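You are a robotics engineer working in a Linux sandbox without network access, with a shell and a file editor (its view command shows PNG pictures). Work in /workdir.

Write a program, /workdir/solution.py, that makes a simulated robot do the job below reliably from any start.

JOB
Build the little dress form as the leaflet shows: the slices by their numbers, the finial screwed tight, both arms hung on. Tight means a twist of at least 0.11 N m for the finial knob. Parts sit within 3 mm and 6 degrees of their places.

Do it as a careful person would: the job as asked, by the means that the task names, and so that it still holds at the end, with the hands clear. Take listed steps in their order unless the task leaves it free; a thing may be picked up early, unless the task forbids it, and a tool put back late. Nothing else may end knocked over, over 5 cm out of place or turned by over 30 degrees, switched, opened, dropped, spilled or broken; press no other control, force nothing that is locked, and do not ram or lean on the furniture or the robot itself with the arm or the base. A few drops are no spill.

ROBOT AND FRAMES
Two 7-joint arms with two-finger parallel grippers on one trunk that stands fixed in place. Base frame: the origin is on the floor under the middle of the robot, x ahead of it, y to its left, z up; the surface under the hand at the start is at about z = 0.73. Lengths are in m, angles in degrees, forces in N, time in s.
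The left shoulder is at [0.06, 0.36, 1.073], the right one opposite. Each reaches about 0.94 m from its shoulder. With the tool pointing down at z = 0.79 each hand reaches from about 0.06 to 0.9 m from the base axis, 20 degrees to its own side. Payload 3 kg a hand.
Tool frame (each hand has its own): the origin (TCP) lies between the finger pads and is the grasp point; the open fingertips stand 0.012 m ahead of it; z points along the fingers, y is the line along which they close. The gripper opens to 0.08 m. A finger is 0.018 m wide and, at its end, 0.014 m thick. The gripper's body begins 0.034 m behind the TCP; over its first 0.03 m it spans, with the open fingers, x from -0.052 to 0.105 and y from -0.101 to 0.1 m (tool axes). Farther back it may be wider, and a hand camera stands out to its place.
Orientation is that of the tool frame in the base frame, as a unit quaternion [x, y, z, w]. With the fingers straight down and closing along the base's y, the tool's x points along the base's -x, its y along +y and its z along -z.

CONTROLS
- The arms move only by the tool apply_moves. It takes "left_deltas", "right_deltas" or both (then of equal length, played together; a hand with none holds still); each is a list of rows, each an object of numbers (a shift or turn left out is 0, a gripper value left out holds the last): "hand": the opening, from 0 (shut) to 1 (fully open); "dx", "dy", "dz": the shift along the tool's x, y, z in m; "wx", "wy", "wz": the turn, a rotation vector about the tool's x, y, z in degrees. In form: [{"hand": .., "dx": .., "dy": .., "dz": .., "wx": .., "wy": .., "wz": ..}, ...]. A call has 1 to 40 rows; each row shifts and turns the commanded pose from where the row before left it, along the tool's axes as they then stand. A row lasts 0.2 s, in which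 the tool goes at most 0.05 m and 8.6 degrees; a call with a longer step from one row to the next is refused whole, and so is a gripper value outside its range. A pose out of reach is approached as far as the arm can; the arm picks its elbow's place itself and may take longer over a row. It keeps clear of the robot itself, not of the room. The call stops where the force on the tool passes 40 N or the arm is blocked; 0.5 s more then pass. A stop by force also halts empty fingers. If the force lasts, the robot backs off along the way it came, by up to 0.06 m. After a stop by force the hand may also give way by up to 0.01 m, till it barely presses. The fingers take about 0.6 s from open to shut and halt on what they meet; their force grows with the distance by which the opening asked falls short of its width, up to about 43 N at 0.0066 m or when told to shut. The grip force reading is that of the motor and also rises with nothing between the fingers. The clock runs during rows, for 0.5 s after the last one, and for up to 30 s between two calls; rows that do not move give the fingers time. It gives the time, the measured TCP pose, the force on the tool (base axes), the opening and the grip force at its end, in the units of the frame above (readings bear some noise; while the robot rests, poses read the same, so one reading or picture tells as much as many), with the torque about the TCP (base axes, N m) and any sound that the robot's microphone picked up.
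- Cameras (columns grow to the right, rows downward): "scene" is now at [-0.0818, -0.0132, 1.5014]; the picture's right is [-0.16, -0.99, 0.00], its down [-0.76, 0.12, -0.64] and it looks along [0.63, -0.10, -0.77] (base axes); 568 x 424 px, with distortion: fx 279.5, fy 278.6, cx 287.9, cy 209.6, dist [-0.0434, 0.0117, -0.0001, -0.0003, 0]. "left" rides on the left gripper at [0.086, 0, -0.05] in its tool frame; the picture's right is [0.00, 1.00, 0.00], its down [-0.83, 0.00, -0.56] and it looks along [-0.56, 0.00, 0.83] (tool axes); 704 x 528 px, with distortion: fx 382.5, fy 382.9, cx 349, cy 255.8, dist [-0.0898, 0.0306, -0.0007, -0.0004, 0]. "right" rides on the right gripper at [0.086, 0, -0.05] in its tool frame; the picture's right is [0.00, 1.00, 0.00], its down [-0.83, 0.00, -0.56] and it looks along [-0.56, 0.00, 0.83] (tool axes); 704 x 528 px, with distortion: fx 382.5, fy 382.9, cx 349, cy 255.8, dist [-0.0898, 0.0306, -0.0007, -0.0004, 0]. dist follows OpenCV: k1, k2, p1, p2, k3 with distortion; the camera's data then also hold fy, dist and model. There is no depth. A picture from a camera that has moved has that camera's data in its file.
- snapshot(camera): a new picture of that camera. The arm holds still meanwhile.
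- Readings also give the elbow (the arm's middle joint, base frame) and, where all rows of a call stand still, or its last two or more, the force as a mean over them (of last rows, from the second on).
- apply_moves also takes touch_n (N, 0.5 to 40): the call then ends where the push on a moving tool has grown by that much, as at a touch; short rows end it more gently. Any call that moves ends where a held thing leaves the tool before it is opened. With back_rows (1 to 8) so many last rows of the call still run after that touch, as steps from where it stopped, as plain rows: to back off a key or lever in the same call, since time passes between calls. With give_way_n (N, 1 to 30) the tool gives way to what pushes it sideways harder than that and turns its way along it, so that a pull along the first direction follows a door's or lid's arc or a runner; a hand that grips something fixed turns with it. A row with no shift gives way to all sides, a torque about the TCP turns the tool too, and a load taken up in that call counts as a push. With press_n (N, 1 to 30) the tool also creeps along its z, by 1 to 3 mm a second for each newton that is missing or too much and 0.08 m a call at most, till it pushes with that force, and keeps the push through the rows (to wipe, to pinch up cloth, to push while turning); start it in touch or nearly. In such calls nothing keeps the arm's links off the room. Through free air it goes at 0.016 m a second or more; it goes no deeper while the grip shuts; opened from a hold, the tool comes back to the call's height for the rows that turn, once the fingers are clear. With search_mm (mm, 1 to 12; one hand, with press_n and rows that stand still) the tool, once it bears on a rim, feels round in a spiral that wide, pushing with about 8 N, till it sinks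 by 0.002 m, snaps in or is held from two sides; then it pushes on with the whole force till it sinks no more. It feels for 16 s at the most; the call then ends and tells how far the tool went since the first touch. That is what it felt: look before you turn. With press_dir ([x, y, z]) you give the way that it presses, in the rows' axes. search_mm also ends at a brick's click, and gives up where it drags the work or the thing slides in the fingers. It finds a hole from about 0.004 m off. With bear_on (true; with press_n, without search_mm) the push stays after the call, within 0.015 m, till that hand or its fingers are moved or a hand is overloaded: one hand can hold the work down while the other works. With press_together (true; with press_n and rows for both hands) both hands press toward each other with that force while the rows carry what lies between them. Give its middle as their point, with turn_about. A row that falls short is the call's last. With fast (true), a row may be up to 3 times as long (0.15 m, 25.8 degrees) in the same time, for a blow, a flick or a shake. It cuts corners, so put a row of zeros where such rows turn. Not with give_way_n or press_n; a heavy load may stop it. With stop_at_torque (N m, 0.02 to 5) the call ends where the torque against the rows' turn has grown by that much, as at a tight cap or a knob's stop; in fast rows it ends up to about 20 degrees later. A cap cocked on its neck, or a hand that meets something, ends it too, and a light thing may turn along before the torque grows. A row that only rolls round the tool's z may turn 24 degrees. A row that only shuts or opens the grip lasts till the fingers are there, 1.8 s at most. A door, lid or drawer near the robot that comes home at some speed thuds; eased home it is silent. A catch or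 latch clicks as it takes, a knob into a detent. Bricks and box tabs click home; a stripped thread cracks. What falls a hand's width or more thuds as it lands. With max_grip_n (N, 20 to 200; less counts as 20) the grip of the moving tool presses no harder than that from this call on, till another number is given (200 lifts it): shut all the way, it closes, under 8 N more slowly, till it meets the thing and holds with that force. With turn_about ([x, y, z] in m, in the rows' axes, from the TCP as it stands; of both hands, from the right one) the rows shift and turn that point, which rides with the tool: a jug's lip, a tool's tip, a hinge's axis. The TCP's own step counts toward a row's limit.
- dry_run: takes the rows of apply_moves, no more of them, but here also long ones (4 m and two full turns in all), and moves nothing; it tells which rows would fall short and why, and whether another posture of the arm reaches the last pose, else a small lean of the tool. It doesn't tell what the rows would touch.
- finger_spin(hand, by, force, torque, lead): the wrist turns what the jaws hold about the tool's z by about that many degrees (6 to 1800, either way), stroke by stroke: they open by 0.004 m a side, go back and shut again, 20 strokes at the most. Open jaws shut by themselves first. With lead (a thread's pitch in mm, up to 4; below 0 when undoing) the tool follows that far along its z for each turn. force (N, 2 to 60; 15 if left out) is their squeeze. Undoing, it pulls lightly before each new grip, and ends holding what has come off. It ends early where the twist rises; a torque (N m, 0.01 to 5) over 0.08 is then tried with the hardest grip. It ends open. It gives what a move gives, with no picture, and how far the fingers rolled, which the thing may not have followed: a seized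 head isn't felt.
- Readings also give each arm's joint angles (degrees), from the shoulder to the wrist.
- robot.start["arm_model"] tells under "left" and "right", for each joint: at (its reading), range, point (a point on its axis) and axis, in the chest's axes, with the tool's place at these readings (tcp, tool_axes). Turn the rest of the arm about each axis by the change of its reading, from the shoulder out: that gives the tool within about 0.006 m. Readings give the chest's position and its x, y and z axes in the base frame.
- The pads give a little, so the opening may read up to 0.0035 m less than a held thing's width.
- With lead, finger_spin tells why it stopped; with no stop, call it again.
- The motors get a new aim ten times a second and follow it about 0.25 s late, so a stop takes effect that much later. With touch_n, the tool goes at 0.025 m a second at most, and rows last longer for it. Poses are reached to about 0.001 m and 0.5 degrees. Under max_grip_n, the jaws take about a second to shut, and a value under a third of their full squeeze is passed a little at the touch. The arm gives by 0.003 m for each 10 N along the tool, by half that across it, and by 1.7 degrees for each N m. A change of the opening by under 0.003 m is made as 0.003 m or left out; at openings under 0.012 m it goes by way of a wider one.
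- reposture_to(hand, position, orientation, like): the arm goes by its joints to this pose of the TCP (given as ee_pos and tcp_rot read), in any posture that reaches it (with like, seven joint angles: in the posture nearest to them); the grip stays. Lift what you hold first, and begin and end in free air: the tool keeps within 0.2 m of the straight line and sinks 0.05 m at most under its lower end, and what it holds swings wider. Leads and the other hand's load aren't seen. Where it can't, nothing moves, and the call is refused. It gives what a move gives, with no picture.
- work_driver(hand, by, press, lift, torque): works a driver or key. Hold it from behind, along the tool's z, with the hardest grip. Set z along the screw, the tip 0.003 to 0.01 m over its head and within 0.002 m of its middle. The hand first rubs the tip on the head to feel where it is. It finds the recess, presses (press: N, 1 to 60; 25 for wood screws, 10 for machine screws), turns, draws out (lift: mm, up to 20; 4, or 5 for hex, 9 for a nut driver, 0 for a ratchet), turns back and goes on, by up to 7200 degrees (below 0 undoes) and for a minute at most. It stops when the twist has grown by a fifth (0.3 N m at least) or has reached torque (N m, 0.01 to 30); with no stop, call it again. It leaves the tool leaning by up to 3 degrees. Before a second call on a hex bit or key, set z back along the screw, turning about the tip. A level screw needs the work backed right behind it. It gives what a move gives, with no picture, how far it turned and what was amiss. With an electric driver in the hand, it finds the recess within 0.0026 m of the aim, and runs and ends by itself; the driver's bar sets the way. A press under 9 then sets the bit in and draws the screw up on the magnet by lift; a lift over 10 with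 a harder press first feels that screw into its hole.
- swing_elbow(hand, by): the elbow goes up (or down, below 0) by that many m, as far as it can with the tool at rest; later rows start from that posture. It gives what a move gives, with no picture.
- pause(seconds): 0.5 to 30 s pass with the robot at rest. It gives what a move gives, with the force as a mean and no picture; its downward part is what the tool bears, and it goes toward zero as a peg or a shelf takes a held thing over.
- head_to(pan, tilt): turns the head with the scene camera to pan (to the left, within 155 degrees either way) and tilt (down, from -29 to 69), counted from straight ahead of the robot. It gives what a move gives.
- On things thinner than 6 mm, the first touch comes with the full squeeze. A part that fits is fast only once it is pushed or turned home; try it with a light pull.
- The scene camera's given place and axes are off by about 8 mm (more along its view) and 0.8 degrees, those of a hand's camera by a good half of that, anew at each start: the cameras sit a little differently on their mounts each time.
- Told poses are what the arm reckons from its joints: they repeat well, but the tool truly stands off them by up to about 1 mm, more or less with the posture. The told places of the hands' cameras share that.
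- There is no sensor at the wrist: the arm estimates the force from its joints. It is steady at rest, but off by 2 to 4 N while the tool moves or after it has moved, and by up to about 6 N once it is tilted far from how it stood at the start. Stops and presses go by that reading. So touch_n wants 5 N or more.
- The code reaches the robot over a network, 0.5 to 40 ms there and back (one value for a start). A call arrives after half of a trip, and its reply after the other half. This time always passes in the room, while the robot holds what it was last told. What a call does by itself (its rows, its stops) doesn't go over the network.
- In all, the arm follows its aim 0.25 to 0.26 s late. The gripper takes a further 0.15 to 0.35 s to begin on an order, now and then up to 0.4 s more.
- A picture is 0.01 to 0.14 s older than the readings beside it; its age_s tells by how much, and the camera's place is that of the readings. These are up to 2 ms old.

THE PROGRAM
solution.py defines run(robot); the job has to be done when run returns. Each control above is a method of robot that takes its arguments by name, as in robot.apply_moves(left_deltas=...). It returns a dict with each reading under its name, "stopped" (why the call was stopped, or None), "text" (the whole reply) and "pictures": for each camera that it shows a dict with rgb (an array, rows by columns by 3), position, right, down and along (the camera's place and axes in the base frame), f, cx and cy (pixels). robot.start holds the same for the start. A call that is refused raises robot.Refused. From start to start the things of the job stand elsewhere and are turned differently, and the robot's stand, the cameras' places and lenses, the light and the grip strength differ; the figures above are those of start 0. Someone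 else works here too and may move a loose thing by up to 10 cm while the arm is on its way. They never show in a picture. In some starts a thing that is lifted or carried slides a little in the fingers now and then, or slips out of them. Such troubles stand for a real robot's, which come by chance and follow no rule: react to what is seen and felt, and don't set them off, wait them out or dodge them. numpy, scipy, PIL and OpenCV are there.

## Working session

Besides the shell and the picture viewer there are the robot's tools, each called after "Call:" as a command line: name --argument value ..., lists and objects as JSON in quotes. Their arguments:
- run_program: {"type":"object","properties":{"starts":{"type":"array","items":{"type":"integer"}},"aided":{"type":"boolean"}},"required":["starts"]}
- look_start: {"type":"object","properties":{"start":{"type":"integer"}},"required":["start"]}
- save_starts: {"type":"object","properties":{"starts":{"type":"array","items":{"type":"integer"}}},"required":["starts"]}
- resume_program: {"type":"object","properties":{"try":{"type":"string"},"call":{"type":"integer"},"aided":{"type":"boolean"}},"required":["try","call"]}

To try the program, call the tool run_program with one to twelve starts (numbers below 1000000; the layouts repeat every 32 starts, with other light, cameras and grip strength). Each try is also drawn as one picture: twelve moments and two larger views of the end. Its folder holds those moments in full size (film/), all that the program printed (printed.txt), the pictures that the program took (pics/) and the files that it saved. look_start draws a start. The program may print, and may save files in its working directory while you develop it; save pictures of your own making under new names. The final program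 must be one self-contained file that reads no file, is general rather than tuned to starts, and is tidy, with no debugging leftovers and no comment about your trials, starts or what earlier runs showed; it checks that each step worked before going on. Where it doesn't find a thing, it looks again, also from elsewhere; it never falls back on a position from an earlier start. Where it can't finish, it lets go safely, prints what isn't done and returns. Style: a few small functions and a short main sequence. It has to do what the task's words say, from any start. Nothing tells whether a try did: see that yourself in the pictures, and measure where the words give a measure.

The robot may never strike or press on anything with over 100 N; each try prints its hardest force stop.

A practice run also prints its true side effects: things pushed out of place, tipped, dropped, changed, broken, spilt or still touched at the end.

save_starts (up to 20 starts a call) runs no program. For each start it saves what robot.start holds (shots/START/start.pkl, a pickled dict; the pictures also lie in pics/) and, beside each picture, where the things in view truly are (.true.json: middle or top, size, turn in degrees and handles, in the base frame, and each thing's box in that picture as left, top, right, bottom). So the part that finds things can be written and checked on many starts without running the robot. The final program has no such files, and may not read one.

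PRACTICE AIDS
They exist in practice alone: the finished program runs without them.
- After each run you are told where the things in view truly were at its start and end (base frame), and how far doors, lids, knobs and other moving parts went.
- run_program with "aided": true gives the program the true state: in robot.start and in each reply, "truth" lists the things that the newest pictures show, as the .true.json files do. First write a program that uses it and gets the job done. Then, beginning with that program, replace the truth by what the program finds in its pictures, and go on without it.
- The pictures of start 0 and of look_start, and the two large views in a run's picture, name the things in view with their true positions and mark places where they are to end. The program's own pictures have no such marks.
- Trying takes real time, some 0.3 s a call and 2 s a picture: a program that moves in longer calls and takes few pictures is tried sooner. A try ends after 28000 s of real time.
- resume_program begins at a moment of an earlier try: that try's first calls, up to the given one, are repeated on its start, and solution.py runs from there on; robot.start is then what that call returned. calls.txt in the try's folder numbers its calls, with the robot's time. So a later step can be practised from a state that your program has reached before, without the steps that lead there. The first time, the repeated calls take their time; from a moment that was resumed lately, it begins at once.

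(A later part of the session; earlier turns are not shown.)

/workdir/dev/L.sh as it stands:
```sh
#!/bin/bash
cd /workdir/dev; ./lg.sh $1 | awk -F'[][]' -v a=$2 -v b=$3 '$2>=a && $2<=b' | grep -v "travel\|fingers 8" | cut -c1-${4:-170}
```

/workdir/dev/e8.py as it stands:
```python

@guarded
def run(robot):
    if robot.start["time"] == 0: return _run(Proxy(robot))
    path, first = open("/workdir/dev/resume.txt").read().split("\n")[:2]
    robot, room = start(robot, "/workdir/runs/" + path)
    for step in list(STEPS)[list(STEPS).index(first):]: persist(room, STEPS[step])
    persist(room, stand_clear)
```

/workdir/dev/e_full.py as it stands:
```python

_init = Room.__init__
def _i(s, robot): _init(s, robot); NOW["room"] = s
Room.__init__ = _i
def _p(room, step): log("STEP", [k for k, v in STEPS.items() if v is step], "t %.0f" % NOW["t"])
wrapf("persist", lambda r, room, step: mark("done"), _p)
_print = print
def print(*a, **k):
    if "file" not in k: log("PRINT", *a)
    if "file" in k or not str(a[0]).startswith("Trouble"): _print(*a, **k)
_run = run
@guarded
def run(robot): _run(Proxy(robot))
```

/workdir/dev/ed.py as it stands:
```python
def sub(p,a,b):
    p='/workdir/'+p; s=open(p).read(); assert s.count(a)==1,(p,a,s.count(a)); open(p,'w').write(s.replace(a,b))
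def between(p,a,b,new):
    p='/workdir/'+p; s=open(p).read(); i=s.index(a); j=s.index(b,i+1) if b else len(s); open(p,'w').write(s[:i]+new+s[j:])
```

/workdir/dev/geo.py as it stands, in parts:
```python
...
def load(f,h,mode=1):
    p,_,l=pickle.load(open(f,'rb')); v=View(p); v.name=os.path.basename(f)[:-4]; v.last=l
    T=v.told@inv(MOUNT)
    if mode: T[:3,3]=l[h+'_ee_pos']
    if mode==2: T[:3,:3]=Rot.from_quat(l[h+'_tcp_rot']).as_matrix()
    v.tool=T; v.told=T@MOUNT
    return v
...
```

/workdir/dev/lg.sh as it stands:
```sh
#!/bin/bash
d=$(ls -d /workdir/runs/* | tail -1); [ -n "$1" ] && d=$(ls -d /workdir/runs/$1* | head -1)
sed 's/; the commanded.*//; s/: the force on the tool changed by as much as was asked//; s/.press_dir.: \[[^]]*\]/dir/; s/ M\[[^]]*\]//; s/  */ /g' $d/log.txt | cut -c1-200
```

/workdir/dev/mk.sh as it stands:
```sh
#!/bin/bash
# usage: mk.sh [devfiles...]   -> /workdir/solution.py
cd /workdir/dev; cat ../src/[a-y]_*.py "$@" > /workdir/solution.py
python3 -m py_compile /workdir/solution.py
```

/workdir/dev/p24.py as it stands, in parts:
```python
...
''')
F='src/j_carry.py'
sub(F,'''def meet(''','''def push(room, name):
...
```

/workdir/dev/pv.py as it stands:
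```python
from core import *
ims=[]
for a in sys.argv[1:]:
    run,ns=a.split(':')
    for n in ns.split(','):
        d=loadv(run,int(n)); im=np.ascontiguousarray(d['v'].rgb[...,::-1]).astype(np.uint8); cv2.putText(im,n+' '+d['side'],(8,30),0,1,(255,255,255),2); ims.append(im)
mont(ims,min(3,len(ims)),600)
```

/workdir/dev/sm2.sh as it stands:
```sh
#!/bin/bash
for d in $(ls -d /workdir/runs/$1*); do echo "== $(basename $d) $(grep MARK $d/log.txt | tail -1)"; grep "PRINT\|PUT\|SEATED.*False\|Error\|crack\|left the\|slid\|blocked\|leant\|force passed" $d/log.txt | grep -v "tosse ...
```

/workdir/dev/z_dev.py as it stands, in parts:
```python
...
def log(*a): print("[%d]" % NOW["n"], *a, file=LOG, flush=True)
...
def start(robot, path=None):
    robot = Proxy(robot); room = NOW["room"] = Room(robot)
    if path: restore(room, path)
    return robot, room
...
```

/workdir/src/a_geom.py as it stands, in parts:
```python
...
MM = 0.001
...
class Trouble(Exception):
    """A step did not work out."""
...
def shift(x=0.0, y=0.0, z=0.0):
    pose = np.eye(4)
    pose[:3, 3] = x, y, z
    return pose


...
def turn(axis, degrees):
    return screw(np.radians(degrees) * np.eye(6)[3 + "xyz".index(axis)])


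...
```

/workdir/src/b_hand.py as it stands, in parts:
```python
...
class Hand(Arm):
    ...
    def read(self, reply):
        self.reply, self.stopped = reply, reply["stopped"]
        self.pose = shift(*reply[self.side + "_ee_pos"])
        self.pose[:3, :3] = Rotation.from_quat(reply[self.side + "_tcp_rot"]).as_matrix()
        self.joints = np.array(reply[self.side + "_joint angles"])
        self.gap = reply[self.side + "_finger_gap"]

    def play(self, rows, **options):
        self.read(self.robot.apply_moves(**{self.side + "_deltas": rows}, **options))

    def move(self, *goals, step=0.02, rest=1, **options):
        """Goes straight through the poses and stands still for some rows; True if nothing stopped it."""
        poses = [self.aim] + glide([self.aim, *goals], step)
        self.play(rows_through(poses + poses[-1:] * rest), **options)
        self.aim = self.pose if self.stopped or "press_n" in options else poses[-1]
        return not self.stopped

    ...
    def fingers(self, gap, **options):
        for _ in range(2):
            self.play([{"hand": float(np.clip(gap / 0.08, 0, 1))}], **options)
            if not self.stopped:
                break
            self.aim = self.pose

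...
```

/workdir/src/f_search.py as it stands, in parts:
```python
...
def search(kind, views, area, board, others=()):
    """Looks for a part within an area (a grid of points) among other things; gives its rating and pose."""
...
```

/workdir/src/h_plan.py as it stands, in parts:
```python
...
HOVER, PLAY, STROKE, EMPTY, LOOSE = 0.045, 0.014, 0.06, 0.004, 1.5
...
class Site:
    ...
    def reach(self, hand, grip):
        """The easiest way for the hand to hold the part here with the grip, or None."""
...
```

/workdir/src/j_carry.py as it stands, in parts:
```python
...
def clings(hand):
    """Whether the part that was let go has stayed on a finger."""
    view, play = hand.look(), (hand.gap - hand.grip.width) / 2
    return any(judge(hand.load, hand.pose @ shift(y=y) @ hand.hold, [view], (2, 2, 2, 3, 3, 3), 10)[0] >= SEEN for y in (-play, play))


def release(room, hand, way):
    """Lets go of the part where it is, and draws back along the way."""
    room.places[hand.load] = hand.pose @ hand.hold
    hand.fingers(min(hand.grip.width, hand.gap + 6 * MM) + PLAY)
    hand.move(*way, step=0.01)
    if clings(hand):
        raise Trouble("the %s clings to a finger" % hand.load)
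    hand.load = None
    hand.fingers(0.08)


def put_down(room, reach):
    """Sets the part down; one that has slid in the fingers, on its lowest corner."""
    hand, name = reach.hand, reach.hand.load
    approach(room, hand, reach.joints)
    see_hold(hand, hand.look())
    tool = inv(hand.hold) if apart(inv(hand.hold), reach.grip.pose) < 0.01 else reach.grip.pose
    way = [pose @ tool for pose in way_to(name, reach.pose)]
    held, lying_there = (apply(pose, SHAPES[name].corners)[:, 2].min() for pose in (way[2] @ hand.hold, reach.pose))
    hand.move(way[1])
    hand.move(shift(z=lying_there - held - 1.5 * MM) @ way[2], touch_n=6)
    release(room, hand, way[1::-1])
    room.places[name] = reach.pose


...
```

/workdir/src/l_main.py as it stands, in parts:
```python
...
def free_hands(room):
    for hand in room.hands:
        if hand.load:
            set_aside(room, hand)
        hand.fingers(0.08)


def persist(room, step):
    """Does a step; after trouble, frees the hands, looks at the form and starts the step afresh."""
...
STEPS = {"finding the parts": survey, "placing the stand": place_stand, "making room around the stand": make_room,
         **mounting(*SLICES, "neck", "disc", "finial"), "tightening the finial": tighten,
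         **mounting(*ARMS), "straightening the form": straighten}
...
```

```bash
cd /workdir/dev; cat > t81.py <<'EOF'
import re,glob,numpy as np
np.set_printoptions(suppress=True,precision=2,linewidth=200)
S=['stand','hem','hip','belly','waist','midriff','rib','bust','shoulder']
for pre in ('043','044','045'):
    H=[];E=[]
    for f in sorted(glob.glob(f'/workdir/runs/{pre}*/log.txt')):
        L=open(f).read().split('\n'); cur=None
        for i,l in enumerate(L):
            m=re.search(r"STEP \['mounting the (\w+)",l)
            if m: cur=m[1]
            if cur in S:
                m=re.search(r'(judge|refit) (\w+) (\S+) .*T \[([^]]*)\] yaw (\S+)',l)
                if m and m[2]==S[S.index(cur)-1]: c=np.array(m[4].split()+[m[5]],float); r=m[3]
                if m and m[2]==cur: h=np.array(m[4].split()+[m[5]],float)
                m=re.search(r'HEIGHT \[([^]]*)\]',l)
                if m:
                    z=float(m[1].split()[2]); H.append(z)
                    if z>2.5: print(f.split('/')[-2],l,cur,r,'carrier',c,'held',h)
                    if cur not in('hem','rib','bust','shoulder'): E.append(h-c)
    print(pre,len(H),np.histogram(H,[-5,1,2.5,4,20])[0],np.std(E,0))
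EOF
python3 t81.py
```

```text
043 48 [45  3  0  0] [0.44 0.58 0.46 0.58]
044 48 [46  2  0  0] [0.52 0.7  0.38 0.47]
045_start20 [324] HEIGHT [0.4 0.3 6. ] bust 0.47 carrier [-1.1 -0.1 -0.1 -0.1] held [-0.4 -0.8  0.6  0.2]
045 49 [47  1  0  1] [0.54 0.33 0.37 0.52]
```

```bash
cd /workdir/dev; ./mk.sh z_dev.py e_full.py e8.py
```

```text
(no output)
```

Call:
run_program --starts '[60,37,38,39,43,45]' --aided true

```text
start 60: the program ran to its end; ended at 1249 s after 669 calls; force stops 0; side effects: none; picture: runs/046_start60/film.png
truly, at the start (base frame, m): dress form stand middle [0.825, 0.044, 0.78], turned 88.0 degrees; hem slice middle [0.766, -0.118, 0.753], turned -2.0 degrees; hip slice middle [0.611, 0.423, 0.753], turned 138.0 degrees; belly slice middle [0.744, -0.301, 0.753], turned 163.0 degrees; waist slice middle [0.808, 0.192, 0.753], turned 132.0 degrees; midriff slice middle [0.642, -0.186, 0.753], turned 3.0 degrees; rib slice middle [0.761, 0.376, 0.753], turned 80.0 degrees; bust slice middle [0.695, 0.216, 0.753], turned -51.0 degrees; shoulder slice middle [0.571, -0.327, 0.754], turned 63.0 degrees; form neck middle [0.555, 0.319, 0.759], turned -79.0 degrees; neck disc middle [0.599, 0.03, 0.749], turned -90.0 degrees; form arm middle [0.818, -0.373, 0.797], turned -90.0 degrees; form arm middle [0.817, -0.273, 0.797], turned 90.0 degrees; finial knob middle [0.65, -0.096, 0.75], turned -61.0 degrees; green work board middle [0.714, 0.031, 0.782], turned -90.0 degrees
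truly, at the end (base frame, m): dress form stand middle [0.683, 0.0, 0.78], turned 112.0 degrees; hem slice middle [0.682, -0.001, 0.828], turned 111.0 degrees; hip slice middle [0.682, -0.001, 0.848], turned 109.0 degrees; belly slice middle [0.682, -0.001, 0.868], turned 108.0 degrees; waist slice middle [0.685, 0.0, 0.888], turned 108.0 degrees; midriff slice middle [0.687, 0.0, 0.908], turned 109.0 degrees; rib slice middle [0.687, 0.001, 0.927], turned 110.0 degrees; bust slice middle [0.687, 0.001, 0.947], turned 111.0 degrees; shoulder slice middle [0.684, 0.0, 0.968], turned 111.0 degrees; form neck middle [0.684, 0.0, 0.993], turned -71.0 degrees; neck disc middle [0.684, 0.0, 1.002], turned -85.0 degrees; form arm middle [0.701, -0.046, 0.936], turned -69.0 degrees; form arm middle [0.666, 0.046, 0.936], turned 111.0 degrees; finial knob middle [0.684, 0.0, 1.019], turned 174.0 degrees
The dress form is built.

start 37: the program ran to its end; ended at 1270 s after 700 calls; force stops 0; side effects: none; picture: runs/046_start37/film.png
truly, at the start (base frame, m): dress form stand middle [0.685, 0.09, 0.78], turned -116.0 degrees; hem slice middle [0.708, -0.159, 0.753], turned -83.0 degrees; hip slice middle [0.525, 0.443, 0.753], turned 72.0 degrees; belly slice middle [0.605, -0.332, 0.753], turned -68.0 degrees; waist slice middle [0.711, 0.239, 0.753], turned 92.0 degrees; midriff slice middle [0.54, -0.216, 0.753], turned -42.0 degrees; rib slice middle [0.773, 0.486, 0.752], turned 106.0 degrees; bust slice middle [0.611, 0.306, 0.753], turned -68.0 degrees; shoulder slice middle [0.483, -0.334, 0.754], turned -132.0 degrees; form neck middle [0.487, 0.119, 0.759], turned -69.0 degrees; neck disc middle [0.506, 0.044, 0.749], turned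 -91.0 degrees; form arm middle [0.713, -0.365, 0.797], turned -91.0 degrees; form arm middle [0.715, -0.265, 0.797], turned 89.0 degrees; finial knob middle [0.638, -0.107, 0.75], turned 11.0 degrees; green work board middle [0.621, 0.042, 0.782], turned -91.0 degrees
truly, at the end (base frame, m): dress form stand middle [0.651, 0.052, 0.78], turned -67.0 degrees; hem slice middle [0.652, 0.052, 0.828], turned -67.0 degrees; hip slice middle [0.652, 0.052, 0.848], turned -69.0 degrees; belly slice middle [0.651, 0.052, 0.868], turned -69.0 degrees; waist slice middle [0.649, 0.052, 0.888], turned -69.0 degrees; midriff slice middle [0.647, 0.051, 0.908], turned -68.0 degrees; rib slice middle [0.646, 0.05, 0.927], turned -68.0 degrees; bust slice middle [0.646, 0.05, 0.947], turned -67.0 degrees; shoulder slice middle [0.65, 0.052, 0.968], turned -66.0 degrees; form neck middle [0.65, 0.052, 0.993], turned -69.0 degrees; neck disc middle [0.65, 0.052, 1.002], turned -98.0 degrees; form arm middle [0.63, 0.097, 0.936], turned 114.0 degrees; form arm middle [0.67, 0.007, 0.936], turned -66.0 degrees; finial knob middle [0.65, 0.052, 1.019], turned 135.0 degrees
The dress form is built.

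start 38: the program ran to its end; ended at 1086 s after 650 calls; force stops 0; side effects: none; picture: runs/046_start38/film.png
truly, at the start (base frame, m): dress form stand middle [0.593, 0.116, 0.78], turned -95.0 degrees; hem slice middle [0.626, -0.034, 0.753], turned -65.0 degrees; hip slice middle [0.488, 0.511, 0.753], turned 96.0 degrees; belly slice middle [0.543, -0.224, 0.753], turned 99.0 degrees; waist slice middle [0.709, 0.295, 0.753], turned 13.0 degrees; midriff slice middle [0.437, -0.169, 0.753], turned -177.0 degrees; rib slice middle [0.743, 0.464, 0.753], turned -85.0 degrees; bust slice middle [0.601, 0.34, 0.753], turned 102.0 degrees; shoulder slice middle [0.447, -0.286, 0.754], turned -118.0 degrees; form neck middle [0.581, 0.434, 0.759], turned 53.0 degrees; neck disc middle [0.456, 0.104, 0.749], turned -91.0 degrees; form arm middle [0.661, -0.307, 0.797], turned -91.0 degrees; form arm middle [0.663, -0.207, 0.797], turned 89.0 degrees; finial knob middle [0.707, 0.164, 0.75], turned 102.0 degrees; green work board middle [0.571, 0.101, 0.782], turned -91.0 degrees
truly, at the end (base frame, m): dress form stand middle [0.478, -0.027, 0.78], turned -95.0 degrees; hem slice middle [0.479, -0.027, 0.828], turned -94.0 degrees; hip slice middle [0.479, -0.027, 0.848], turned -96.0 degrees; belly slice middle [0.479, -0.027, 0.868], turned -97.0 degrees; waist slice middle [0.477, -0.027, 0.888], turned -96.0 degrees; midriff slice middle [0.474, -0.027, 0.907], turned -96.0 degrees; rib slice middle [0.474, -0.027, 0.927], turned -97.0 degrees; bust slice middle [0.473, -0.027, 0.947], turned -96.0 degrees; shoulder slice middle [0.477, -0.027, 0.968], turned -96.0 degrees; form neck middle [0.477, -0.027, 0.993], turned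 -6.0 degrees; neck disc middle [0.477, -0.027, 1.002], turned -96.0 degrees; form arm middle [0.482, 0.022, 0.936], turned 84.0 degrees; form arm middle [0.473, -0.076, 0.936], turned -96.0 degrees; finial knob middle [0.477, -0.027, 1.019], turned -14.0 degrees
The dress form is built.

start 39: the program ran to its end; ended at 1065 s after 619 calls; force stops 0; side effects: none; picture: runs/046_start39/film.png
truly, at the start (base frame, m): dress form stand middle [0.568, -0.068, 0.78], turned -96.0 degrees; hem slice middle [0.705, -0.105, 0.753], turned -12.0 degrees; hip slice middle [0.458, 0.322, 0.753], turned 6.0 degrees; belly slice middle [0.57, -0.373, 0.753], turned -1.0 degrees; waist slice middle [0.704, 0.221, 0.753], turned -54.0 degrees; midriff slice middle [0.519, -0.234, 0.753], turned -168.0 degrees; rib slice middle [0.729, 0.445, 0.753], turned 40.0 degrees; bust slice middle [0.563, 0.277, 0.753], turned -101.0 degrees; shoulder slice middle [0.429, -0.348, 0.754], turned 146.0 degrees; form neck middle [0.438, -0.126, 0.759], turned -146.0 degrees; neck disc middle [0.458, 0.02, 0.749], turned -89.0 degrees; form arm middle [0.679, -0.381, 0.797], turned -89.0 degrees; form arm middle [0.677, -0.282, 0.797], turned 91.0 degrees; finial knob middle [0.489, 0.104, 0.75], turned -179.0 degrees; green work board middle [0.573, 0.022, 0.782], turned -89.0 degrees; dress form leaflet middle [0.905, 0.001, 0.863], turned -94.0 degrees
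truly, at the end (base frame, m): dress form stand middle [0.568, -0.068, 0.78], turned -96.0 degrees; hem slice middle [0.569, -0.068, 0.828], turned -96.0 degrees; hip slice middle [0.569, -0.068, 0.848], turned -98.0 degrees; belly slice middle [0.569, -0.068, 0.868], turned -99.0 degrees; waist slice middle [0.567, -0.067, 0.888], turned -99.0 degrees; midriff slice middle [0.564, -0.067, 0.908], turned -99.0 degrees; rib slice middle [0.563, -0.067, 0.927], turned -98.0 degrees; bust slice middle [0.563, -0.067, 0.947], turned -97.0 degrees; shoulder slice middle [0.567, -0.068, 0.968], turned -98.0 degrees; form neck middle [0.567, -0.068, 0.993], turned 170.0 degrees; neck disc middle [0.568, -0.068, 1.002], turned -122.0 degrees; form arm middle [0.574, -0.019, 0.936], turned 81.0 degrees; form arm middle [0.561, -0.117, 0.936], turned -98.0 degrees; finial knob middle [0.567, -0.068, 1.019], turned 133.0 degrees
The dress form is built.

start 43: the program ran to its end; ended at 330 s after 231 calls; force stops 0; side effects: df hip is still touched; picture: runs/046_start43/film.png
truly, at the start (base frame, m): dress form stand middle [0.517, -0.027, 0.78], turned 18.0 degrees; hem slice middle [0.531, -0.206, 0.753], turned 72.0 degrees; hip slice middle [0.348, 0.438, 0.753], turned -102.0 degrees; belly slice middle [0.447, -0.376, 0.753], turned -112.0 degrees; waist slice middle [0.528, 0.138, 0.753], turned 152.0 degrees; midriff slice middle [0.3, -0.22, 0.753], turned 170.0 degrees; rib slice middle [0.58, 0.358, 0.753], turned -167.0 degrees; bust slice middle [0.441, 0.311, 0.753], turned -88.0 degrees; shoulder slice middle [0.319, -0.336, 0.754], turned 89.0 degrees; form neck middle [0.262, -0.099, 0.759], turned -83.0 degrees; neck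 disc middle [0.307, 0.003, 0.749], turned -92.0 degrees; form arm middle [0.508, -0.409, 0.797], turned -92.0 degrees; form arm middle [0.511, -0.309, 0.797], turned 88.0 degrees; finial knob middle [0.403, 0.14, 0.75], turned 79.0 degrees; dress form leaflet middle [0.764, -0.021, 0.863], turned -83.0 degrees; green work board middle [0.422, -0.001, 0.782], turned -92.0 degrees
truly, at the end (base frame, m): dress form stand middle [0.517, -0.027, 0.78], turned 18.0 degrees; hem slice middle [0.517, -0.026, 0.828], turned 18.0 degrees; hip slice middle [0.437, -0.218, 0.797], turned -5.0 degrees; belly slice middle [0.447, -0.376, 0.753], turned -112.0 degrees; midriff slice middle [0.3, -0.22, 0.753], turned 170.0 degrees; bust slice middle [0.441, 0.311, 0.753], turned -88.0 degrees; shoulder slice middle [0.319, -0.336, 0.754], turned 89.0 degrees; form neck middle [0.262, -0.099, 0.759], turned -83.0 degrees; neck disc middle [0.307, 0.003, 0.749], turned -92.0 degrees; form arm middle [0.508, -0.408, 0.797], turned -92.0 degrees; form arm middle [0.511, -0.31, 0.797], turned 88.0 degrees; finial knob middle [0.405, 0.14, 0.75], turned -10.0 degrees; green work board middle [0.422, -0.001, 0.782], turned -92.0 degrees; dress form leaflet middle [0.764, -0.021, 0.863], turned -83.0 degrees
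Not done: mounting the hip, mounting the belly, mounting the waist, mounting the midriff, mounting the rib, mounting the bust, mounting the shoulder, mounting the neck, mounting the disc, mounting the finial, tightening the finial, mounting the first arm, mounting the second arm, straightening the form

start 45: the program ran to its end; ended at 1403 s after 784 calls; force stops 0; side effects: none; picture: runs/046_start45/film.png
truly, at the start (base frame, m): dress form stand middle [0.634, 0.033, 0.78], turned -91.0 degrees; hem slice middle [0.692, -0.161, 0.753], turned 153.0 degrees; hip slice middle [0.432, 0.401, 0.753], turned 142.0 degrees; belly slice middle [0.62, -0.349, 0.753], turned -2.0 degrees; waist slice middle [0.69, 0.306, 0.753], turned 1.0 degrees; midriff slice middle [0.489, -0.22, 0.753], turned -28.0 degrees; rib slice middle [0.632, 0.436, 0.753], turned -57.0 degrees; bust slice middle [0.596, 0.196, 0.753], turned 88.0 degrees; shoulder slice middle [0.488, -0.349, 0.754], turned 80.0 degrees; form neck middle [0.475, 0.206, 0.759], turned -167.0 degrees; neck disc middle [0.469, 0.04, 0.749], turned -90.0 degrees; form arm middle [0.686, -0.364, 0.797], turned -90.0 degrees; form arm middle [0.685, -0.264, 0.797], turned 90.0 degrees; finial knob middle [0.6, -0.11, 0.75], turned 148.0 degrees; green work board middle [0.584, 0.041, 0.782], turned -90.0 degrees
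truly, at the end (base frame, m): dress form stand middle [0.634, 0.032, 0.78], turned -66.0 degrees; hem slice middle [0.635, 0.032, 0.828], turned -67.0 degrees; hip slice middle [0.635, 0.032, 0.848], turned -69.0 degrees; belly slice middle [0.634, 0.032, 0.868], turned -70.0 degrees; waist slice middle [0.632, 0.032, 0.888], turned -70.0 degrees; midriff slice middle [0.63, 0.032, 0.908], turned -69.0 degrees; rib slice middle [0.629, 0.031, 0.927], turned -68.0 degrees; bust slice middle [0.63, 0.031, 0.947], turned -67.0 degrees; shoulder slice middle [0.633, 0.032, 0.968], turned -68.0 degrees; form neck middle [0.634, 0.032, 0.993], turned -158.0 degrees; neck disc middle [0.634, 0.031, 1.002], turned 125.0 degrees; form arm middle [0.615, 0.078, 0.936], turned 112.0 degrees; form arm middle [0.652, -0.014, 0.936], turned -68.0 degrees; finial knob middle [0.634, 0.032, 1.019], turned -112.0 degrees
The dress form is built.
```

```bash
cd /workdir/dev; ./sm2.sh 046 110 14; ./L.sh 046_start43 75 135 | grep -v "judge [a-z ]* 0\.[0-2][0-9] \|move . {} err" | cut -c1-170 | head -60
```

```text
== 046_start37 [700] MARK done real 2301
[101] PUT [0 0 0] left w55;[700] The dress form is built.;
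== 046_start38 [638] MARK done real 1671
[69] PUT [ 0 -0 0] left w55;[638] The dress form is built.;
== 046_start39 [619] MARK done real 1662
[138] reposture_to heard: thud | stopped (right hand): the held thing left the tool; the commanded pose is now;[138] the right arm did not get to its posture;[619] The dress form is built.;
== 046_start43 [87] MARK done real 249
[120] CLINGS;[120] the hip clings to a finger;[121] PUT [ 0 -0 0] left w57;[131] CLINGS;[131] the hip clings to a finger;[132] PUT [ 0 -0 0] left w57;[141] CLINGS;[141] the hip clings to a finger;[142] PUT [ 0 -0 0] left w57;[151] CLINGS;[151] the hip clings to a finger;[152] PUT [ 0 -0 0] left w57;[161] CLINGS;[161] the hip clings to a finger;
== 046_start45 [784] MARK done real 2364
[64] apply_moves stopped in row 5 (right hand): the held thing left the tool; the commanded pose is now the me;[66] the stand is not in the fingers;[94] PUT [0 0 0] left w55;[196] PUT [ 0 -0 0] right w52;[344] SEATED rib False;[344] the rib did not go into its place;[558] reposture_to heard: thud | stopped (right hand): the held thing left the tool; the commanded pose is now;[558] the right arm did not get to its posture;[589] PUT [ 0 -0 0] right w27;[784] The dress form is built.;
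== 046_start60 [669] MARK done real 2167
[63] PUT [0 0. 0] left w38;[88] PUT [0 0 0] left w29;[477] PUT [ 0 -0 0] left w29;[669] The dress form is built.;
[75] judge hem 0.56 [-0.02 -0.04 0. -0. 0.08 0.05] T [-0.6 -0.8 0.1] yaw 0.2 tilt 0.2/1
[75] refit hem 0.55 s 0.925 [-0.04 -0.05 -0. -0. 0.09 0.06] T [-0.6 -0.8 0.1] yaw 0.3 tilt 0.2/1
[75] hold [-0.31 0.23 0.75 -0.32 -0.58 -0.03]
[77] move l {'touch_n': 6} err [-0.35 0.33 -0.28 -0.32 0.13 0.12] F[-0.7 -0.1 2.4] gap 54.9/22
[78] fingers 59 {} F[-0.7 -0.2 2.9] gap 59.2/0
[79] move l {'touch_n': 7} err [ 0.25 -0.07 0.42 -0.32 0.13 0.12] F[-1.1 -1.7 3.6] gap 59.2/0
[80] HEIGHT [0. 0. 0.2]
[81] fingers 71 {} F[ 0. -0.4 2.7] gap 71.3/0
[87] refit hem 0.78 s 1.000 [ 0.29 0.57 -0.25 -0.25 -0.01 0.23] T [-0.2 0.3 0.2] yaw 0.3 tilt 0.3/0
[87] SEATED hem True
[87] MARK done real 249
[87] STEP ['mounting the hip'] t 156
[87] TAKE hip left w57 tilt 0 cost 1.32
[93] judge hip 0.70 [ 0.03 -0.28 0.06 -0.14 -0.11 -0.33] T [ 0.2 -0.1 0.1] yaw 0.4 tilt 0.6/0
[93] judge hip 0.41 [-1.02 0.1 -0.38 0.08 -1.27 0.31] T [-0.9 0.2 -0.3] yaw -179.0 tilt 1.1/0
[94] fingers 71 {} F[-1. 1.1 1.6] gap 70.9/0
[96] move l {'touch_n': 8} err [-0.08 0.13 0.9 0.16 0.29 -0.15] F[-0.9 0.1 1.5] gap 70.9/0
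[97] fingers 0 {'max_grip_n': 30} F[-1.7 -0.5 3.3] gap 49.9/21
[100] judge hip 0.62 [-0.59 -0.21 0.33 -0.01 -0.03 0.08] T [ 0.4 0.3 -0.1] yaw 0.5 tilt 0.7/1
[100] refit hip 0.60 s 0.899 [-0.69 -0.42 0.5 -0.17 -0.13 0.12] T [0.3 0. 0.1] yaw 0.6 tilt 0.9/1
[100] hold [ 0.31 0.37 0.57 0.28 0.19 -0.23]
[105] judge hip 0.59 [ 0.28 -0. 0.18 0.22 -0.04 -0.06] T [ 0.1 -0.1 0.6] yaw 0.1 tilt 0.4/1
[105] refit hip 0.58 s 0.894 [ 0.55 0.05 0.35 0.38 -0.15 -0.05] T [ 0.3 -0.1 0.8] yaw 0.1 tilt 0.6/1
[105] hold [ 0.58 0.43 0.39 0.48 0.3 -0.18]
[108] judge hip 0.56 [ 0.03 -0.04 0.02 0.12 -0.01 -0.03] T [ 0.6 -0.1 0.5] yaw 0.0 tilt 0.2/0
[108] refit hip 0.56 s 0.897 [ 0.05 -0.04 0.03 0.14 -0.02 -0.03] T [ 0.6 -0.1 0.5] yaw 0.0 tilt 0.2/0
[108] hold [ 0.6 0.43 0.37 0.59 0.35 -0.14]
[108] judge hem 0.73 [-0.02 0.56 -0.78 -0.02 -0.01 0.35] T [-0.5 0.3 -0.4] yaw 0.5 tilt 0.0/0
[111] judge hip 0.59 [-0.02 -0.06 -0. -0.07 0.03 0.05] T [ 0.2 -0.4 0.2] yaw 0.6 tilt 0.1/1
[111] refit hip 0.58 s 0.898 [-0.04 -0.07 -0.02 -0.08 0.04 0.06] T [ 0.2 -0.4 0.2] yaw 0.6 tilt 0.1/1
[111] hold [ 0.56 0.44 0.37 0.54 0.3 -0.2 ]
[113] apply_moves stopped in row 11 (left hand)
[113] move l {'touch_n': 6} err [ 0.66 -0.25 1.39 0.02 -0.09 0.16] F[-0.6 -1.4 1.4] gap 52.6/21
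[114] fingers 59 {} F[-1.1 -2.1 2.4] gap 59.0/0
[115] apply_moves stopped in row 3 (left hand)
[115] move l {'touch_n': 7} err [ 0.66 -0.65 9.89 0.02 -0.09 0.16] F[-0.8 -0.2 1.5] gap 58.9/0
[116] HEIGHT [ 1.4 -0.3 9.6]
[117] fingers 71 {} F[-0.1 -0.7 1.5] gap 70.9/0
[120] judge hip 0.56 [ 2.29 -0.82 1.19 3.88 0.37 -4.75] T [-0. -0.4 0.7] yaw -0.2 tilt 4.0/4
[120] PRINT CLINGS
[120] PRINT Trouble: the hip clings to a finger
[121] fingers 0 {} F[-1.2 -0.6 2.6] gap 56.2/21
[121] PUT [ 0.43 -0.21 0.74] left w57 tilt -0 cost 0.50
[125] judge hip 0.37 [ 0.89 -0.81 0.6 3.15 -0.05 -3.76] T [-1.7 0.3 -0.8] yaw 1.5 tilt 3.9/5
[125] refit hip 0.56 s 0.995 [ 2.07 -1.02 1.28 3.72 -1.11 -4.72] T [-0.6 0.1 -0.1] yaw 0.6 tilt 4.6/5
[125] hold [ 2.62 1.5 -0.9 4.23 1.46 4.53]
[127] apply_moves stopped in row 3 (left hand)
[127] move l {'touch_n': 6} err [ 0.75 -0.23 1.68 -0.34 0.11 -0.11] F[-2.5 -1.5 2.3] gap 56.2/20
[128] fingers 71 {} F[-2.7 -1.6 2.3] gap 71.1/0
[131] judge hip 0.65 [-0.11 -0.38 -0.21 -0.05 0.02 -0.08] T [ 0.1 -0.5 0.5] yaw 0.2 tilt 4.5/4
[131] PRINT CLINGS
[131] PRINT Trouble: the hip clings to a finger
[132] fingers 0 {} F[-0.5 -1.5 2.2] gap 56.2/21
[132] PUT [ 0.43 -0.21 0.74] left w57 tilt -0 cost 0.50
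[135] judge hip 0.54 [ 0.13 0.03 -0.06 -0.05 -0.24 -0.08] T [-0. -0.2 -0.2] yaw 0.3 tilt 4.6/5
[135] refit hip 0.58 s 0.993 [ 0.17 0.03 -0.03 -0.04 -0.28 -0.08] T [ 0. -0.2 -0.1] yaw 0.3 tilt 4.6/5
[135] hold [ 2.74 1.47 -0.84 4.19 1.7 4.6 ]
```

```bash
cd /workdir/dev; python3 pv.py 046_start43:111,120,131; ./L.sh 046_start45 315 345 | grep -v "judge [a-z ]* 0\.[0-2][0-9] \|move . {} err\|refit" | cut -c1-150 | tail -22; grep -h "PRINT CLINGS" ../runs/0*/log.txt -l | head -20
```

```text
[315] judge rib 0.73 [-0.56 0.29 0.58 0.28 0.26 -0.13] T [-0.1 -0.6 -0.3] yaw 0.4 tilt 0.4/0
[316] fingers 52 {} F[ 0.3 -1.2 -1.3] gap 52.7/0
[318] move l {'touch_n': 8} err [-0.49 0.43 0.7 0.06 -0.08 -0.04] F[-1.1 -0.1 0.5] gap 52.7/0
[319] fingers 0 {'max_grip_n': 30} F[-1.3 0.2 0.3] gap 32.5/27
[322] judge rib 0.59 [ 0.11 0.84 0.12 -0.04 -0.3 -0.16] T [-0.2 -0.4 -0.7] yaw 0.2 tilt 0.2/0
[322] hold [-0.56 0.09 0.66 0.06 -0.05 0.12]
[326] judge rib 0.58 [ 0.01 0.22 -0.07 0.22 0.03 0.04] T [-0.2 -0.4 -0.8] yaw 0.3 tilt 0.1/0
[326] hold [-0.64 0.13 0.73 -0.16 -0.11 0.08]
[329] judge rib 0.57 [ 0.06 0.15 -0.08 0.09 -0.04 0.14] T [-0.2 -0.5 -0.5] yaw 0.4 tilt 0.2/0
[329] hold [-0.73 0.12 0.81 -0.23 -0.19 -0.05]
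[329] judge midriff 0.47 [ 0.43 0.85 0.2 0.01 -0.01 -1.12] T [-0.6 -0.3 -0.5] yaw 0.1 tilt 0.0/0
[332] judge rib 0.60 [-0. 0.1 -0.05 0.03 0.01 -0.01] T [-0.3 -0.4 -0.8] yaw -0.0 tilt 0.3/1
[332] hold [-0.76 0.1 0.86 -0.26 -0.19 -0.04]
[334] move l {'touch_n': 6} err [-0.42 -0.23 0.92 -0.07 0.08 -0.14] F[ 1. -0.9 2.8] gap 32.9/25
[335] fingers 40 {} F[ 0.8 -2.1 1.3] gap 39.7/1
[336] apply_moves stopped in row 5 (left hand)
[336] move l {'touch_n': 7} err [ 1.18 -0.33 7.42 -0.23 -0.3 -0.25] F[ 1.7 -1.8 1.4] gap 39.7/0
[337] HEIGHT [-0.2 -0.5 6.1]
[338] fingers 52 {} F[ 1.9 -1.4 0.3] gap 51.8/0
[344] SEATED rib False
[344] PRINT Trouble: the rib did not go into its place
../runs/046_start43/log.txt
```

View /workdir/dev/m.png

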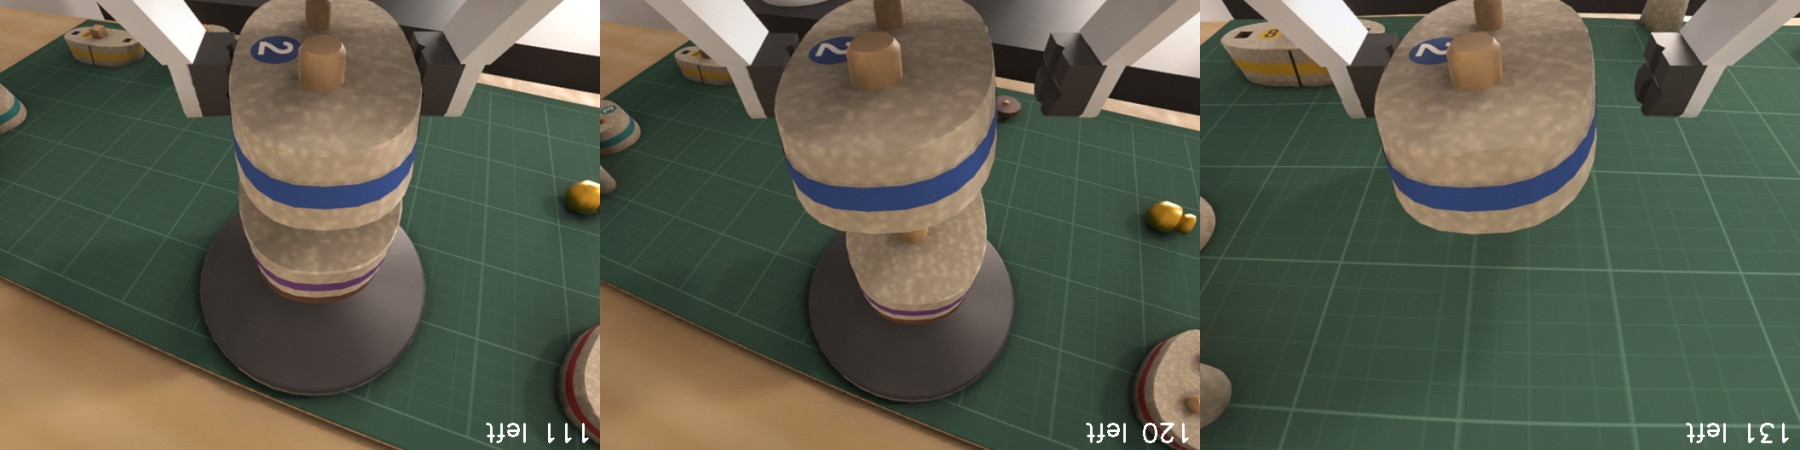

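```bash
cd /workdir/dev; ./lg.sh 046_start43 | awk -F'[][]' '$2>=96 && $2<=114' | grep -o "^\[[0-9]*\]\|gap [0-9./]*" | tr '\n' ' '; echo; for f in ../runs/04*/log.txt; do awk '/TAKE (hem|hip|belly|waist|midriff|rib|bust|shoulder).* w(4[3-9]|5|6)/{t=$3" "$5} /TAKE/&&!/TAKE (hem|hip|belly|waist|midriff|rib|bust|shoulder).* w(4[3-9]|5|6)/{t=""} t&&/max_grip_n/{print t,$NF; t=""}' $f; done | sort | tr '\n' ';'; echo; cat ../runs/046_start43/calls.txt | sed -n '125,130p' | cut -c1-150; ls ../runs/046_start43/state*; grep -l -i "cling" ../runs/*/log.txt ../runs/*/printed.txt
```

```text
[96] gap 70.9/0 [97] gap 49.9/21 [98] gap 49.9/20 [100] [100] [100] [103] [105] [105] [105] [106] gap 49.9/21 [108] [108] [108] [108] [109] gap 49.9/20 [111] [111] [111] [112] gap 49.9/21 [113] [113] gap 52.6/21 [114] gap 59.0/0 
belly w52 42.1/28;belly w52 42.9/30;belly w52 43.1/27;belly w52 43.5/32;belly w52 43.7/24;belly w52 43.7/29;belly w52 44.0/25;belly w52 44.0/26;belly w52 44.0/31;belly w52 44.1/26;belly w52 44.1/27;belly w52 44.2/26;belly w52 44.2/28;belly w52 44.4/31;belly w52 44.5/28;belly w52 45.1/25;belly w52 45.1/27;bust w58 49.6/31;hem w57 50.3/30;hem w57 50.8/26;hem w57 51.0/27;hem w57 51.3/19;hem w57 51.3/28;hem w57 51.5/19;hem w57 51.5/26;hem w57 51.9/22;hem w57 51.9/28;hem w57 52.0/25;hem w57 52.5/25;hip w57 49.8/23;hip w57 49.9/21;hip w57 50.0/25;hip w57 50.6/25;hip w57 50.8/32;midriff w52 44.5/26;midriff w52 45.8/32;midriff w52 46.4/25;rib w58 50.8/27;shoulder w49 41.1/31;waist w44 38.6/27;waist w44 38.9/32;waist w44 39.1/27;waist w44 40.6/19;waist w44 40.6/20;
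125 207.7 s snapshot
126 209.0 s apply_moves
127 211.2 s apply_moves
128 212.3 s apply_moves
129 214.2 s apply_moves
130 215.2 s pause
../runs/046_start43/state_46.pkl
../runs/046_start43/state_51.pkl
../runs/046_start43/state_87.pkl
../runs/046_start43/log.txt
```

```bash
cd /workdir/dev; cat > e12.py <<'EOF'

@guarded
def run(robot):
    s = pickle.load(open("/workdir/runs/046_start43/v/125.pkl", "rb"))["state"]; s["n"] = 126; pickle.dump(s, open("s.pkl", "wb"))
    robot, room = start(robot, "s.pkl"); h = room.hands[0]; h.read(robot.start); h.aim = top = h.pose
    def down(): h.move(shift(z=-0.03) @ top, touch_n=6); return h.aim
    def test(tag):
        h.move(shift(z=0.02) @ top, step=0.01); r = clings(h); log("PRINT TEST", tag, r); print(tag, r); return r
    def a(): down(); h.fingers(0.08); h.move(shift(z=-0.004) @ h.aim, touch_n=12, step=2*MM)
    def b():
        p = down(); h.move(shift(z=-0.003) @ p, touch_n=12, step=2*MM); p = h.aim
        h.move(p @ shift(y=0.008), p @ shift(y=-0.008), p, step=4*MM, rest=3)
    def c():
        p = down()
        for d in (10, -10, 0): h.move(p @ turn("x", d), touch_n=15)
    def c2():
        p = down()
        for d in (15, -15, 0): h.move(p @ turn("y", d), touch_n=15)
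    def e(): down(); h.fingers(0, max_grip_n=200); h.fingers(0.08)
    def f():
        down(); h.move(shift(z=0.005) @ h.aim)
        h.play([{"dy": 0.03}, {"dy": -0.06}, {"dy": 0.06}, {"dy": -0.03}, {}], fast=True); h.aim = h.pose
    for tag, fn in dict(press=a, drag=b, roll=c, pitch=c2, hard=e, shake=f).items():
        fn()
        if not test(tag): break
EOF
./mk.sh z_dev.py e_full.py e12.py
```

```text
(no output)
```

Call:
resume_program --try "046_start43" --call 126 --aided true

```text
start 43: the program ran to its end; ended at 216 s after 6 calls; force stops 0; side effects: none; picture: runs/047_start43/film.png
truly, at the start (base frame, m): dress form stand middle [0.517, -0.027, 0.78], turned 18.0 degrees; hem slice middle [0.531, -0.206, 0.753], turned 72.0 degrees; hip slice middle [0.348, 0.438, 0.753], turned -102.0 degrees; belly slice middle [0.447, -0.376, 0.753], turned -112.0 degrees; waist slice middle [0.528, 0.138, 0.753], turned 152.0 degrees; midriff slice middle [0.3, -0.22, 0.753], turned 170.0 degrees; rib slice middle [0.58, 0.358, 0.753], turned -167.0 degrees; bust slice middle [0.441, 0.311, 0.753], turned -88.0 degrees; shoulder slice middle [0.319, -0.336, 0.754], turned 89.0 degrees; form neck middle [0.262, -0.099, 0.759], turned -83.0 degrees; neck disc middle [0.307, 0.003, 0.749], turned -92.0 degrees; form arm middle [0.508, -0.409, 0.797], turned -92.0 degrees; form arm middle [0.511, -0.309, 0.797], turned 88.0 degrees; finial knob middle [0.403, 0.14, 0.75], turned 79.0 degrees; dress form leaflet middle [0.764, -0.021, 0.863], turned -83.0 degrees; green work board middle [0.422, -0.001, 0.782], turned -92.0 degrees
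truly, at the end (base frame, m): dress form stand middle [0.517, -0.027, 0.78], turned 18.0 degrees; hem slice middle [0.517, -0.026, 0.828], turned 18.0 degrees; hip slice middle [0.437, -0.221, 0.753], turned -4.0 degrees; belly slice middle [0.447, -0.376, 0.753], turned -112.0 degrees; midriff slice middle [0.3, -0.22, 0.753], turned 170.0 degrees; bust slice middle [0.441, 0.311, 0.753], turned -88.0 degrees; shoulder slice middle [0.319, -0.336, 0.754], turned 89.0 degrees; form neck middle [0.262, -0.099, 0.759], turned -83.0 degrees; neck disc middle [0.307, 0.003, 0.749], turned -92.0 degrees; form arm middle [0.508, -0.409, 0.797], turned -92.0 degrees; form arm middle [0.511, -0.31, 0.797], turned 88.0 degrees; finial knob middle [0.405, 0.14, 0.75], turned -10.0 degrees; green work board middle [0.422, -0.001, 0.782], turned -92.0 degrees; dress form leaflet middle [0.764, -0.021, 0.863], turned -83.0 degrees
press False
```

```bash
cd /workdir/dev; ./lg.sh 047 | cut -c1-170; ./lg.sh 046_start43 | awk -F'[][]' '$2>=126 && $2<=130' | cut -c1-150; python3 pv.py 047:132
```

```text
[127] apply_moves stopped in row 2 (left hand)
[127] move l {'touch_n': 6} err [ 0.3 -0.6 9.5 -0.11 -0. -0. ] F[-2.2 -1.5 4.4] gap 56.2/22
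[129] move l {'touch_n': 12} err [-0.1 0.1 0.2 -0.11 0.11 -0. ] F[ 0.3 -1.1 3.2] gap 79.9/0
[130] move l {} err [ 0.3 0.7 -0.2 -0.11 -0. 0.11] F[ 0.1 -0.7 0.5] gap 79.9/0
[132] judge hip 0.01 [-0.11 0.19 0.33 -0.86 -0.24 -1.48] T [-2.2 22.6 42. ] yaw 2.9 tilt 0.7/0
[132] judge hip 0.01 [-0.95 -1.07 -1.05 2.89 -0.91 3.47] T [-2.9 -1.6 40.6] yaw 7.8 tilt 3.8/0
[132] PRINT TEST press False
[132] PRINT press False
[126] move l {} err [ 0.25 0.17 0.2 0.11 -0.11 0.11] F[ 0.1 -0.1 2. ] gap 56.2/21
[127] apply_moves stopped in row 3 (left hand)
[127] move l {'touch_n': 6} err [ 0.75 -0.23 1.68 -0.34 0.11 -0.11] F[-2.5 -1.5 2.3] gap 56.2/20
[128] fingers 71 {} F[-2.7 -1.6 2.3] gap 71.1/0
[129] move l {} err [-0.25 -0.43 0.2 0.11 0.11 -0.11] F[-0.3 -1.5 2.6] gap 71.1/0
```

```bash
cd /workdir/dev; cat > p35.py <<'EOF'
from ed import *
between('src/j_carry.py','def release(','def put_down','''def release(room, hand, way, wipes=()):
    """Lets go of the part where it is, and draws back along the way.

    wipes: how much lower the fingers may go, one try after the other, to wipe off a part that clings to them.
    """
    start, room.places[hand.load] = hand.aim, hand.pose @ hand.hold
    hand.fingers(min(hand.grip.width, hand.gap + 6 * MM) + PLAY)
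    hand.move(*way, step=0.01)
    for lower in (*wipes, None):
        if not clings(hand):
            break
        if lower is None:
            raise Trouble("the %s clings to a finger" % hand.load)
        hand.move(start, touch_n=6)
        hand.fingers(hand.gap + 9 * MM)
        hand.move(shift(z=-lower) @ start, step=2 * MM, touch_n=12)
        hand.move(*way, step=0.01)
    hand.load = None
    hand.fingers(0.08)


''')
sub('src/j_carry.py','''    release(room, hand, way[1::-1])
    room.places[name] = reach.pose''','''    release(room, hand, way[1::-1], (4 * MM, 7 * MM))
    room.places[name] = reach.pose''')
EOF
python3 p35.py; cat > e12.py <<'EOF'

@guarded
def run(robot):
    s = pickle.load(open("/workdir/runs/046_start43/v/120.pkl", "rb"))["state"]; pickle.dump(s, open("s.pkl", "wb"))
    robot, room = start(robot, "s.pkl")
    free_hands(room)
    for step in list(STEPS)[list(STEPS).index("mounting the hip"):]: persist(room, STEPS[step])
    persist(room, stand_clear)
EOF
./mk.sh z_dev.py e_full.py e12.py
```

```text
(no output)
```

Call:
resume_program --try "046_start43" --call 120 --aided true

```text
start 43: the program ran to its end; ended at 1483 s after 820 calls; force stops 0; side effects: none; picture: runs/048_start43/film.png
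truly, at the start (base frame, m): dress form stand middle [0.517, -0.027, 0.78], turned 18.0 degrees; hem slice middle [0.531, -0.206, 0.753], turned 72.0 degrees; hip slice middle [0.348, 0.438, 0.753], turned -102.0 degrees; belly slice middle [0.447, -0.376, 0.753], turned -112.0 degrees; waist slice middle [0.528, 0.138, 0.753], turned 152.0 degrees; midriff slice middle [0.3, -0.22, 0.753], turned 170.0 degrees; rib slice middle [0.58, 0.358, 0.753], turned -167.0 degrees; bust slice middle [0.441, 0.311, 0.753], turned -88.0 degrees; shoulder slice middle [0.319, -0.336, 0.754], turned 89.0 degrees; form neck middle [0.262, -0.099, 0.759], turned -83.0 degrees; neck disc middle [0.307, 0.003, 0.749], turned -92.0 degrees; form arm middle [0.508, -0.409, 0.797], turned -92.0 degrees; form arm middle [0.511, -0.309, 0.797], turned 88.0 degrees; finial knob middle [0.403, 0.14, 0.75], turned 79.0 degrees; dress form leaflet middle [0.764, -0.021, 0.863], turned -83.0 degrees; green work board middle [0.422, -0.001, 0.782], turned -92.0 degrees
truly, at the end (base frame, m): dress form stand middle [0.517, -0.027, 0.78], turned 18.0 degrees; hem slice middle [0.516, -0.026, 0.828], turned 18.0 degrees; hip slice middle [0.516, -0.026, 0.848], turned 17.0 degrees; belly slice middle [0.516, -0.027, 0.868], turned 16.0 degrees; waist slice middle [0.517, -0.029, 0.888], turned 16.0 degrees; midriff slice middle [0.517, -0.03, 0.907], turned 15.0 degrees; rib slice middle [0.517, -0.031, 0.927], turned 15.0 degrees; bust slice middle [0.518, -0.031, 0.947], turned 16.0 degrees; shoulder slice middle [0.516, -0.028, 0.968], turned 16.0 degrees; form neck middle [0.516, -0.027, 0.993], turned -74.0 degrees; neck disc middle [0.516, -0.026, 1.002], turned -118.0 degrees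; form arm middle [0.469, -0.041, 0.936], turned -164.0 degrees; form arm middle [0.564, -0.013, 0.936], turned 16.0 degrees; finial knob middle [0.516, -0.027, 1.019], turned 114.0 degrees
```

```bash
cd /workdir/dev; ./sm2.sh 048 110 30; ./L.sh 048 120 145 | grep -v "judge\|refit" | cut -c1-130 | head -30
```

```text
== 048_start43 [938] MARK done real 1837
[121] PUT [ 0 -0 0] left w57;[131] CLINGS;[200] PUT [ 0 -0 0] right w11;[299] reposture_to heard: thud | stopped (left hand): the held thing left the tool; the commanded pose is now ;[299] the left arm did not get to its posture;[679] reposture_to heard: thud | stopped (right hand): the held thing left the tool; the commanded pose is now;[679] the right arm did not get to its posture;[753] the fingers met something;[755] PUT [ 0 -0 0] right w17;[880] the fingers met something;[890] the fingers met something;
[121] fingers 0 {} F[-1. -0.8 2.8] gap 56.2/21
[121] PUT [ 0.43 -0.21 0.74] left w57 tilt -0 cost 0.50
[125] hold [ 2.59 1.5 -0.89 4.21 1.39 4.53]
[126] move l {} err [ 0.15 0.37 0.3 0.11 0.11 -0.23] F[-2. -0.9 1.6] gap 56.2/21
[127] move l {'touch_n': 6} err [ 0.35 -0.23 1.81 -0.11 0.23 -0.23] F[-0.5 0.3 4.8] gap 56.2/21
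[128] fingers 71 {} F[ 0.3 -1.3 1.5] gap 71.1/0
[129] move l {} err [-0.05 0.47 -0.4 -0.11 0.23 -0.23] F[ 0.3 -0.3 -0.4] gap 71.1/0
[131] PRINT CLINGS
[132] apply_moves stopped in row 4 (left hand)
[132] move l {'touch_n': 6} err [ 0.55 -0.03 1.81 -0.23 0.23 -0.23] F[ 0.3 -0.8 2.8] gap 71.1/0
[134] move l {'touch_n': 12} err [-0.45 -0.33 2.21 -0.11 -0.23 0.11] F[-0.8 -2.4 7.9] gap 79.9/0
[135] move l {} err [-0.75 0.47 0.5 0. -0.23 0.11] F[-0.8 -1.1 2.6] gap 79.9/0
[140] STEP ['mounting the hip'] t 226
[140] HUNT hip
```

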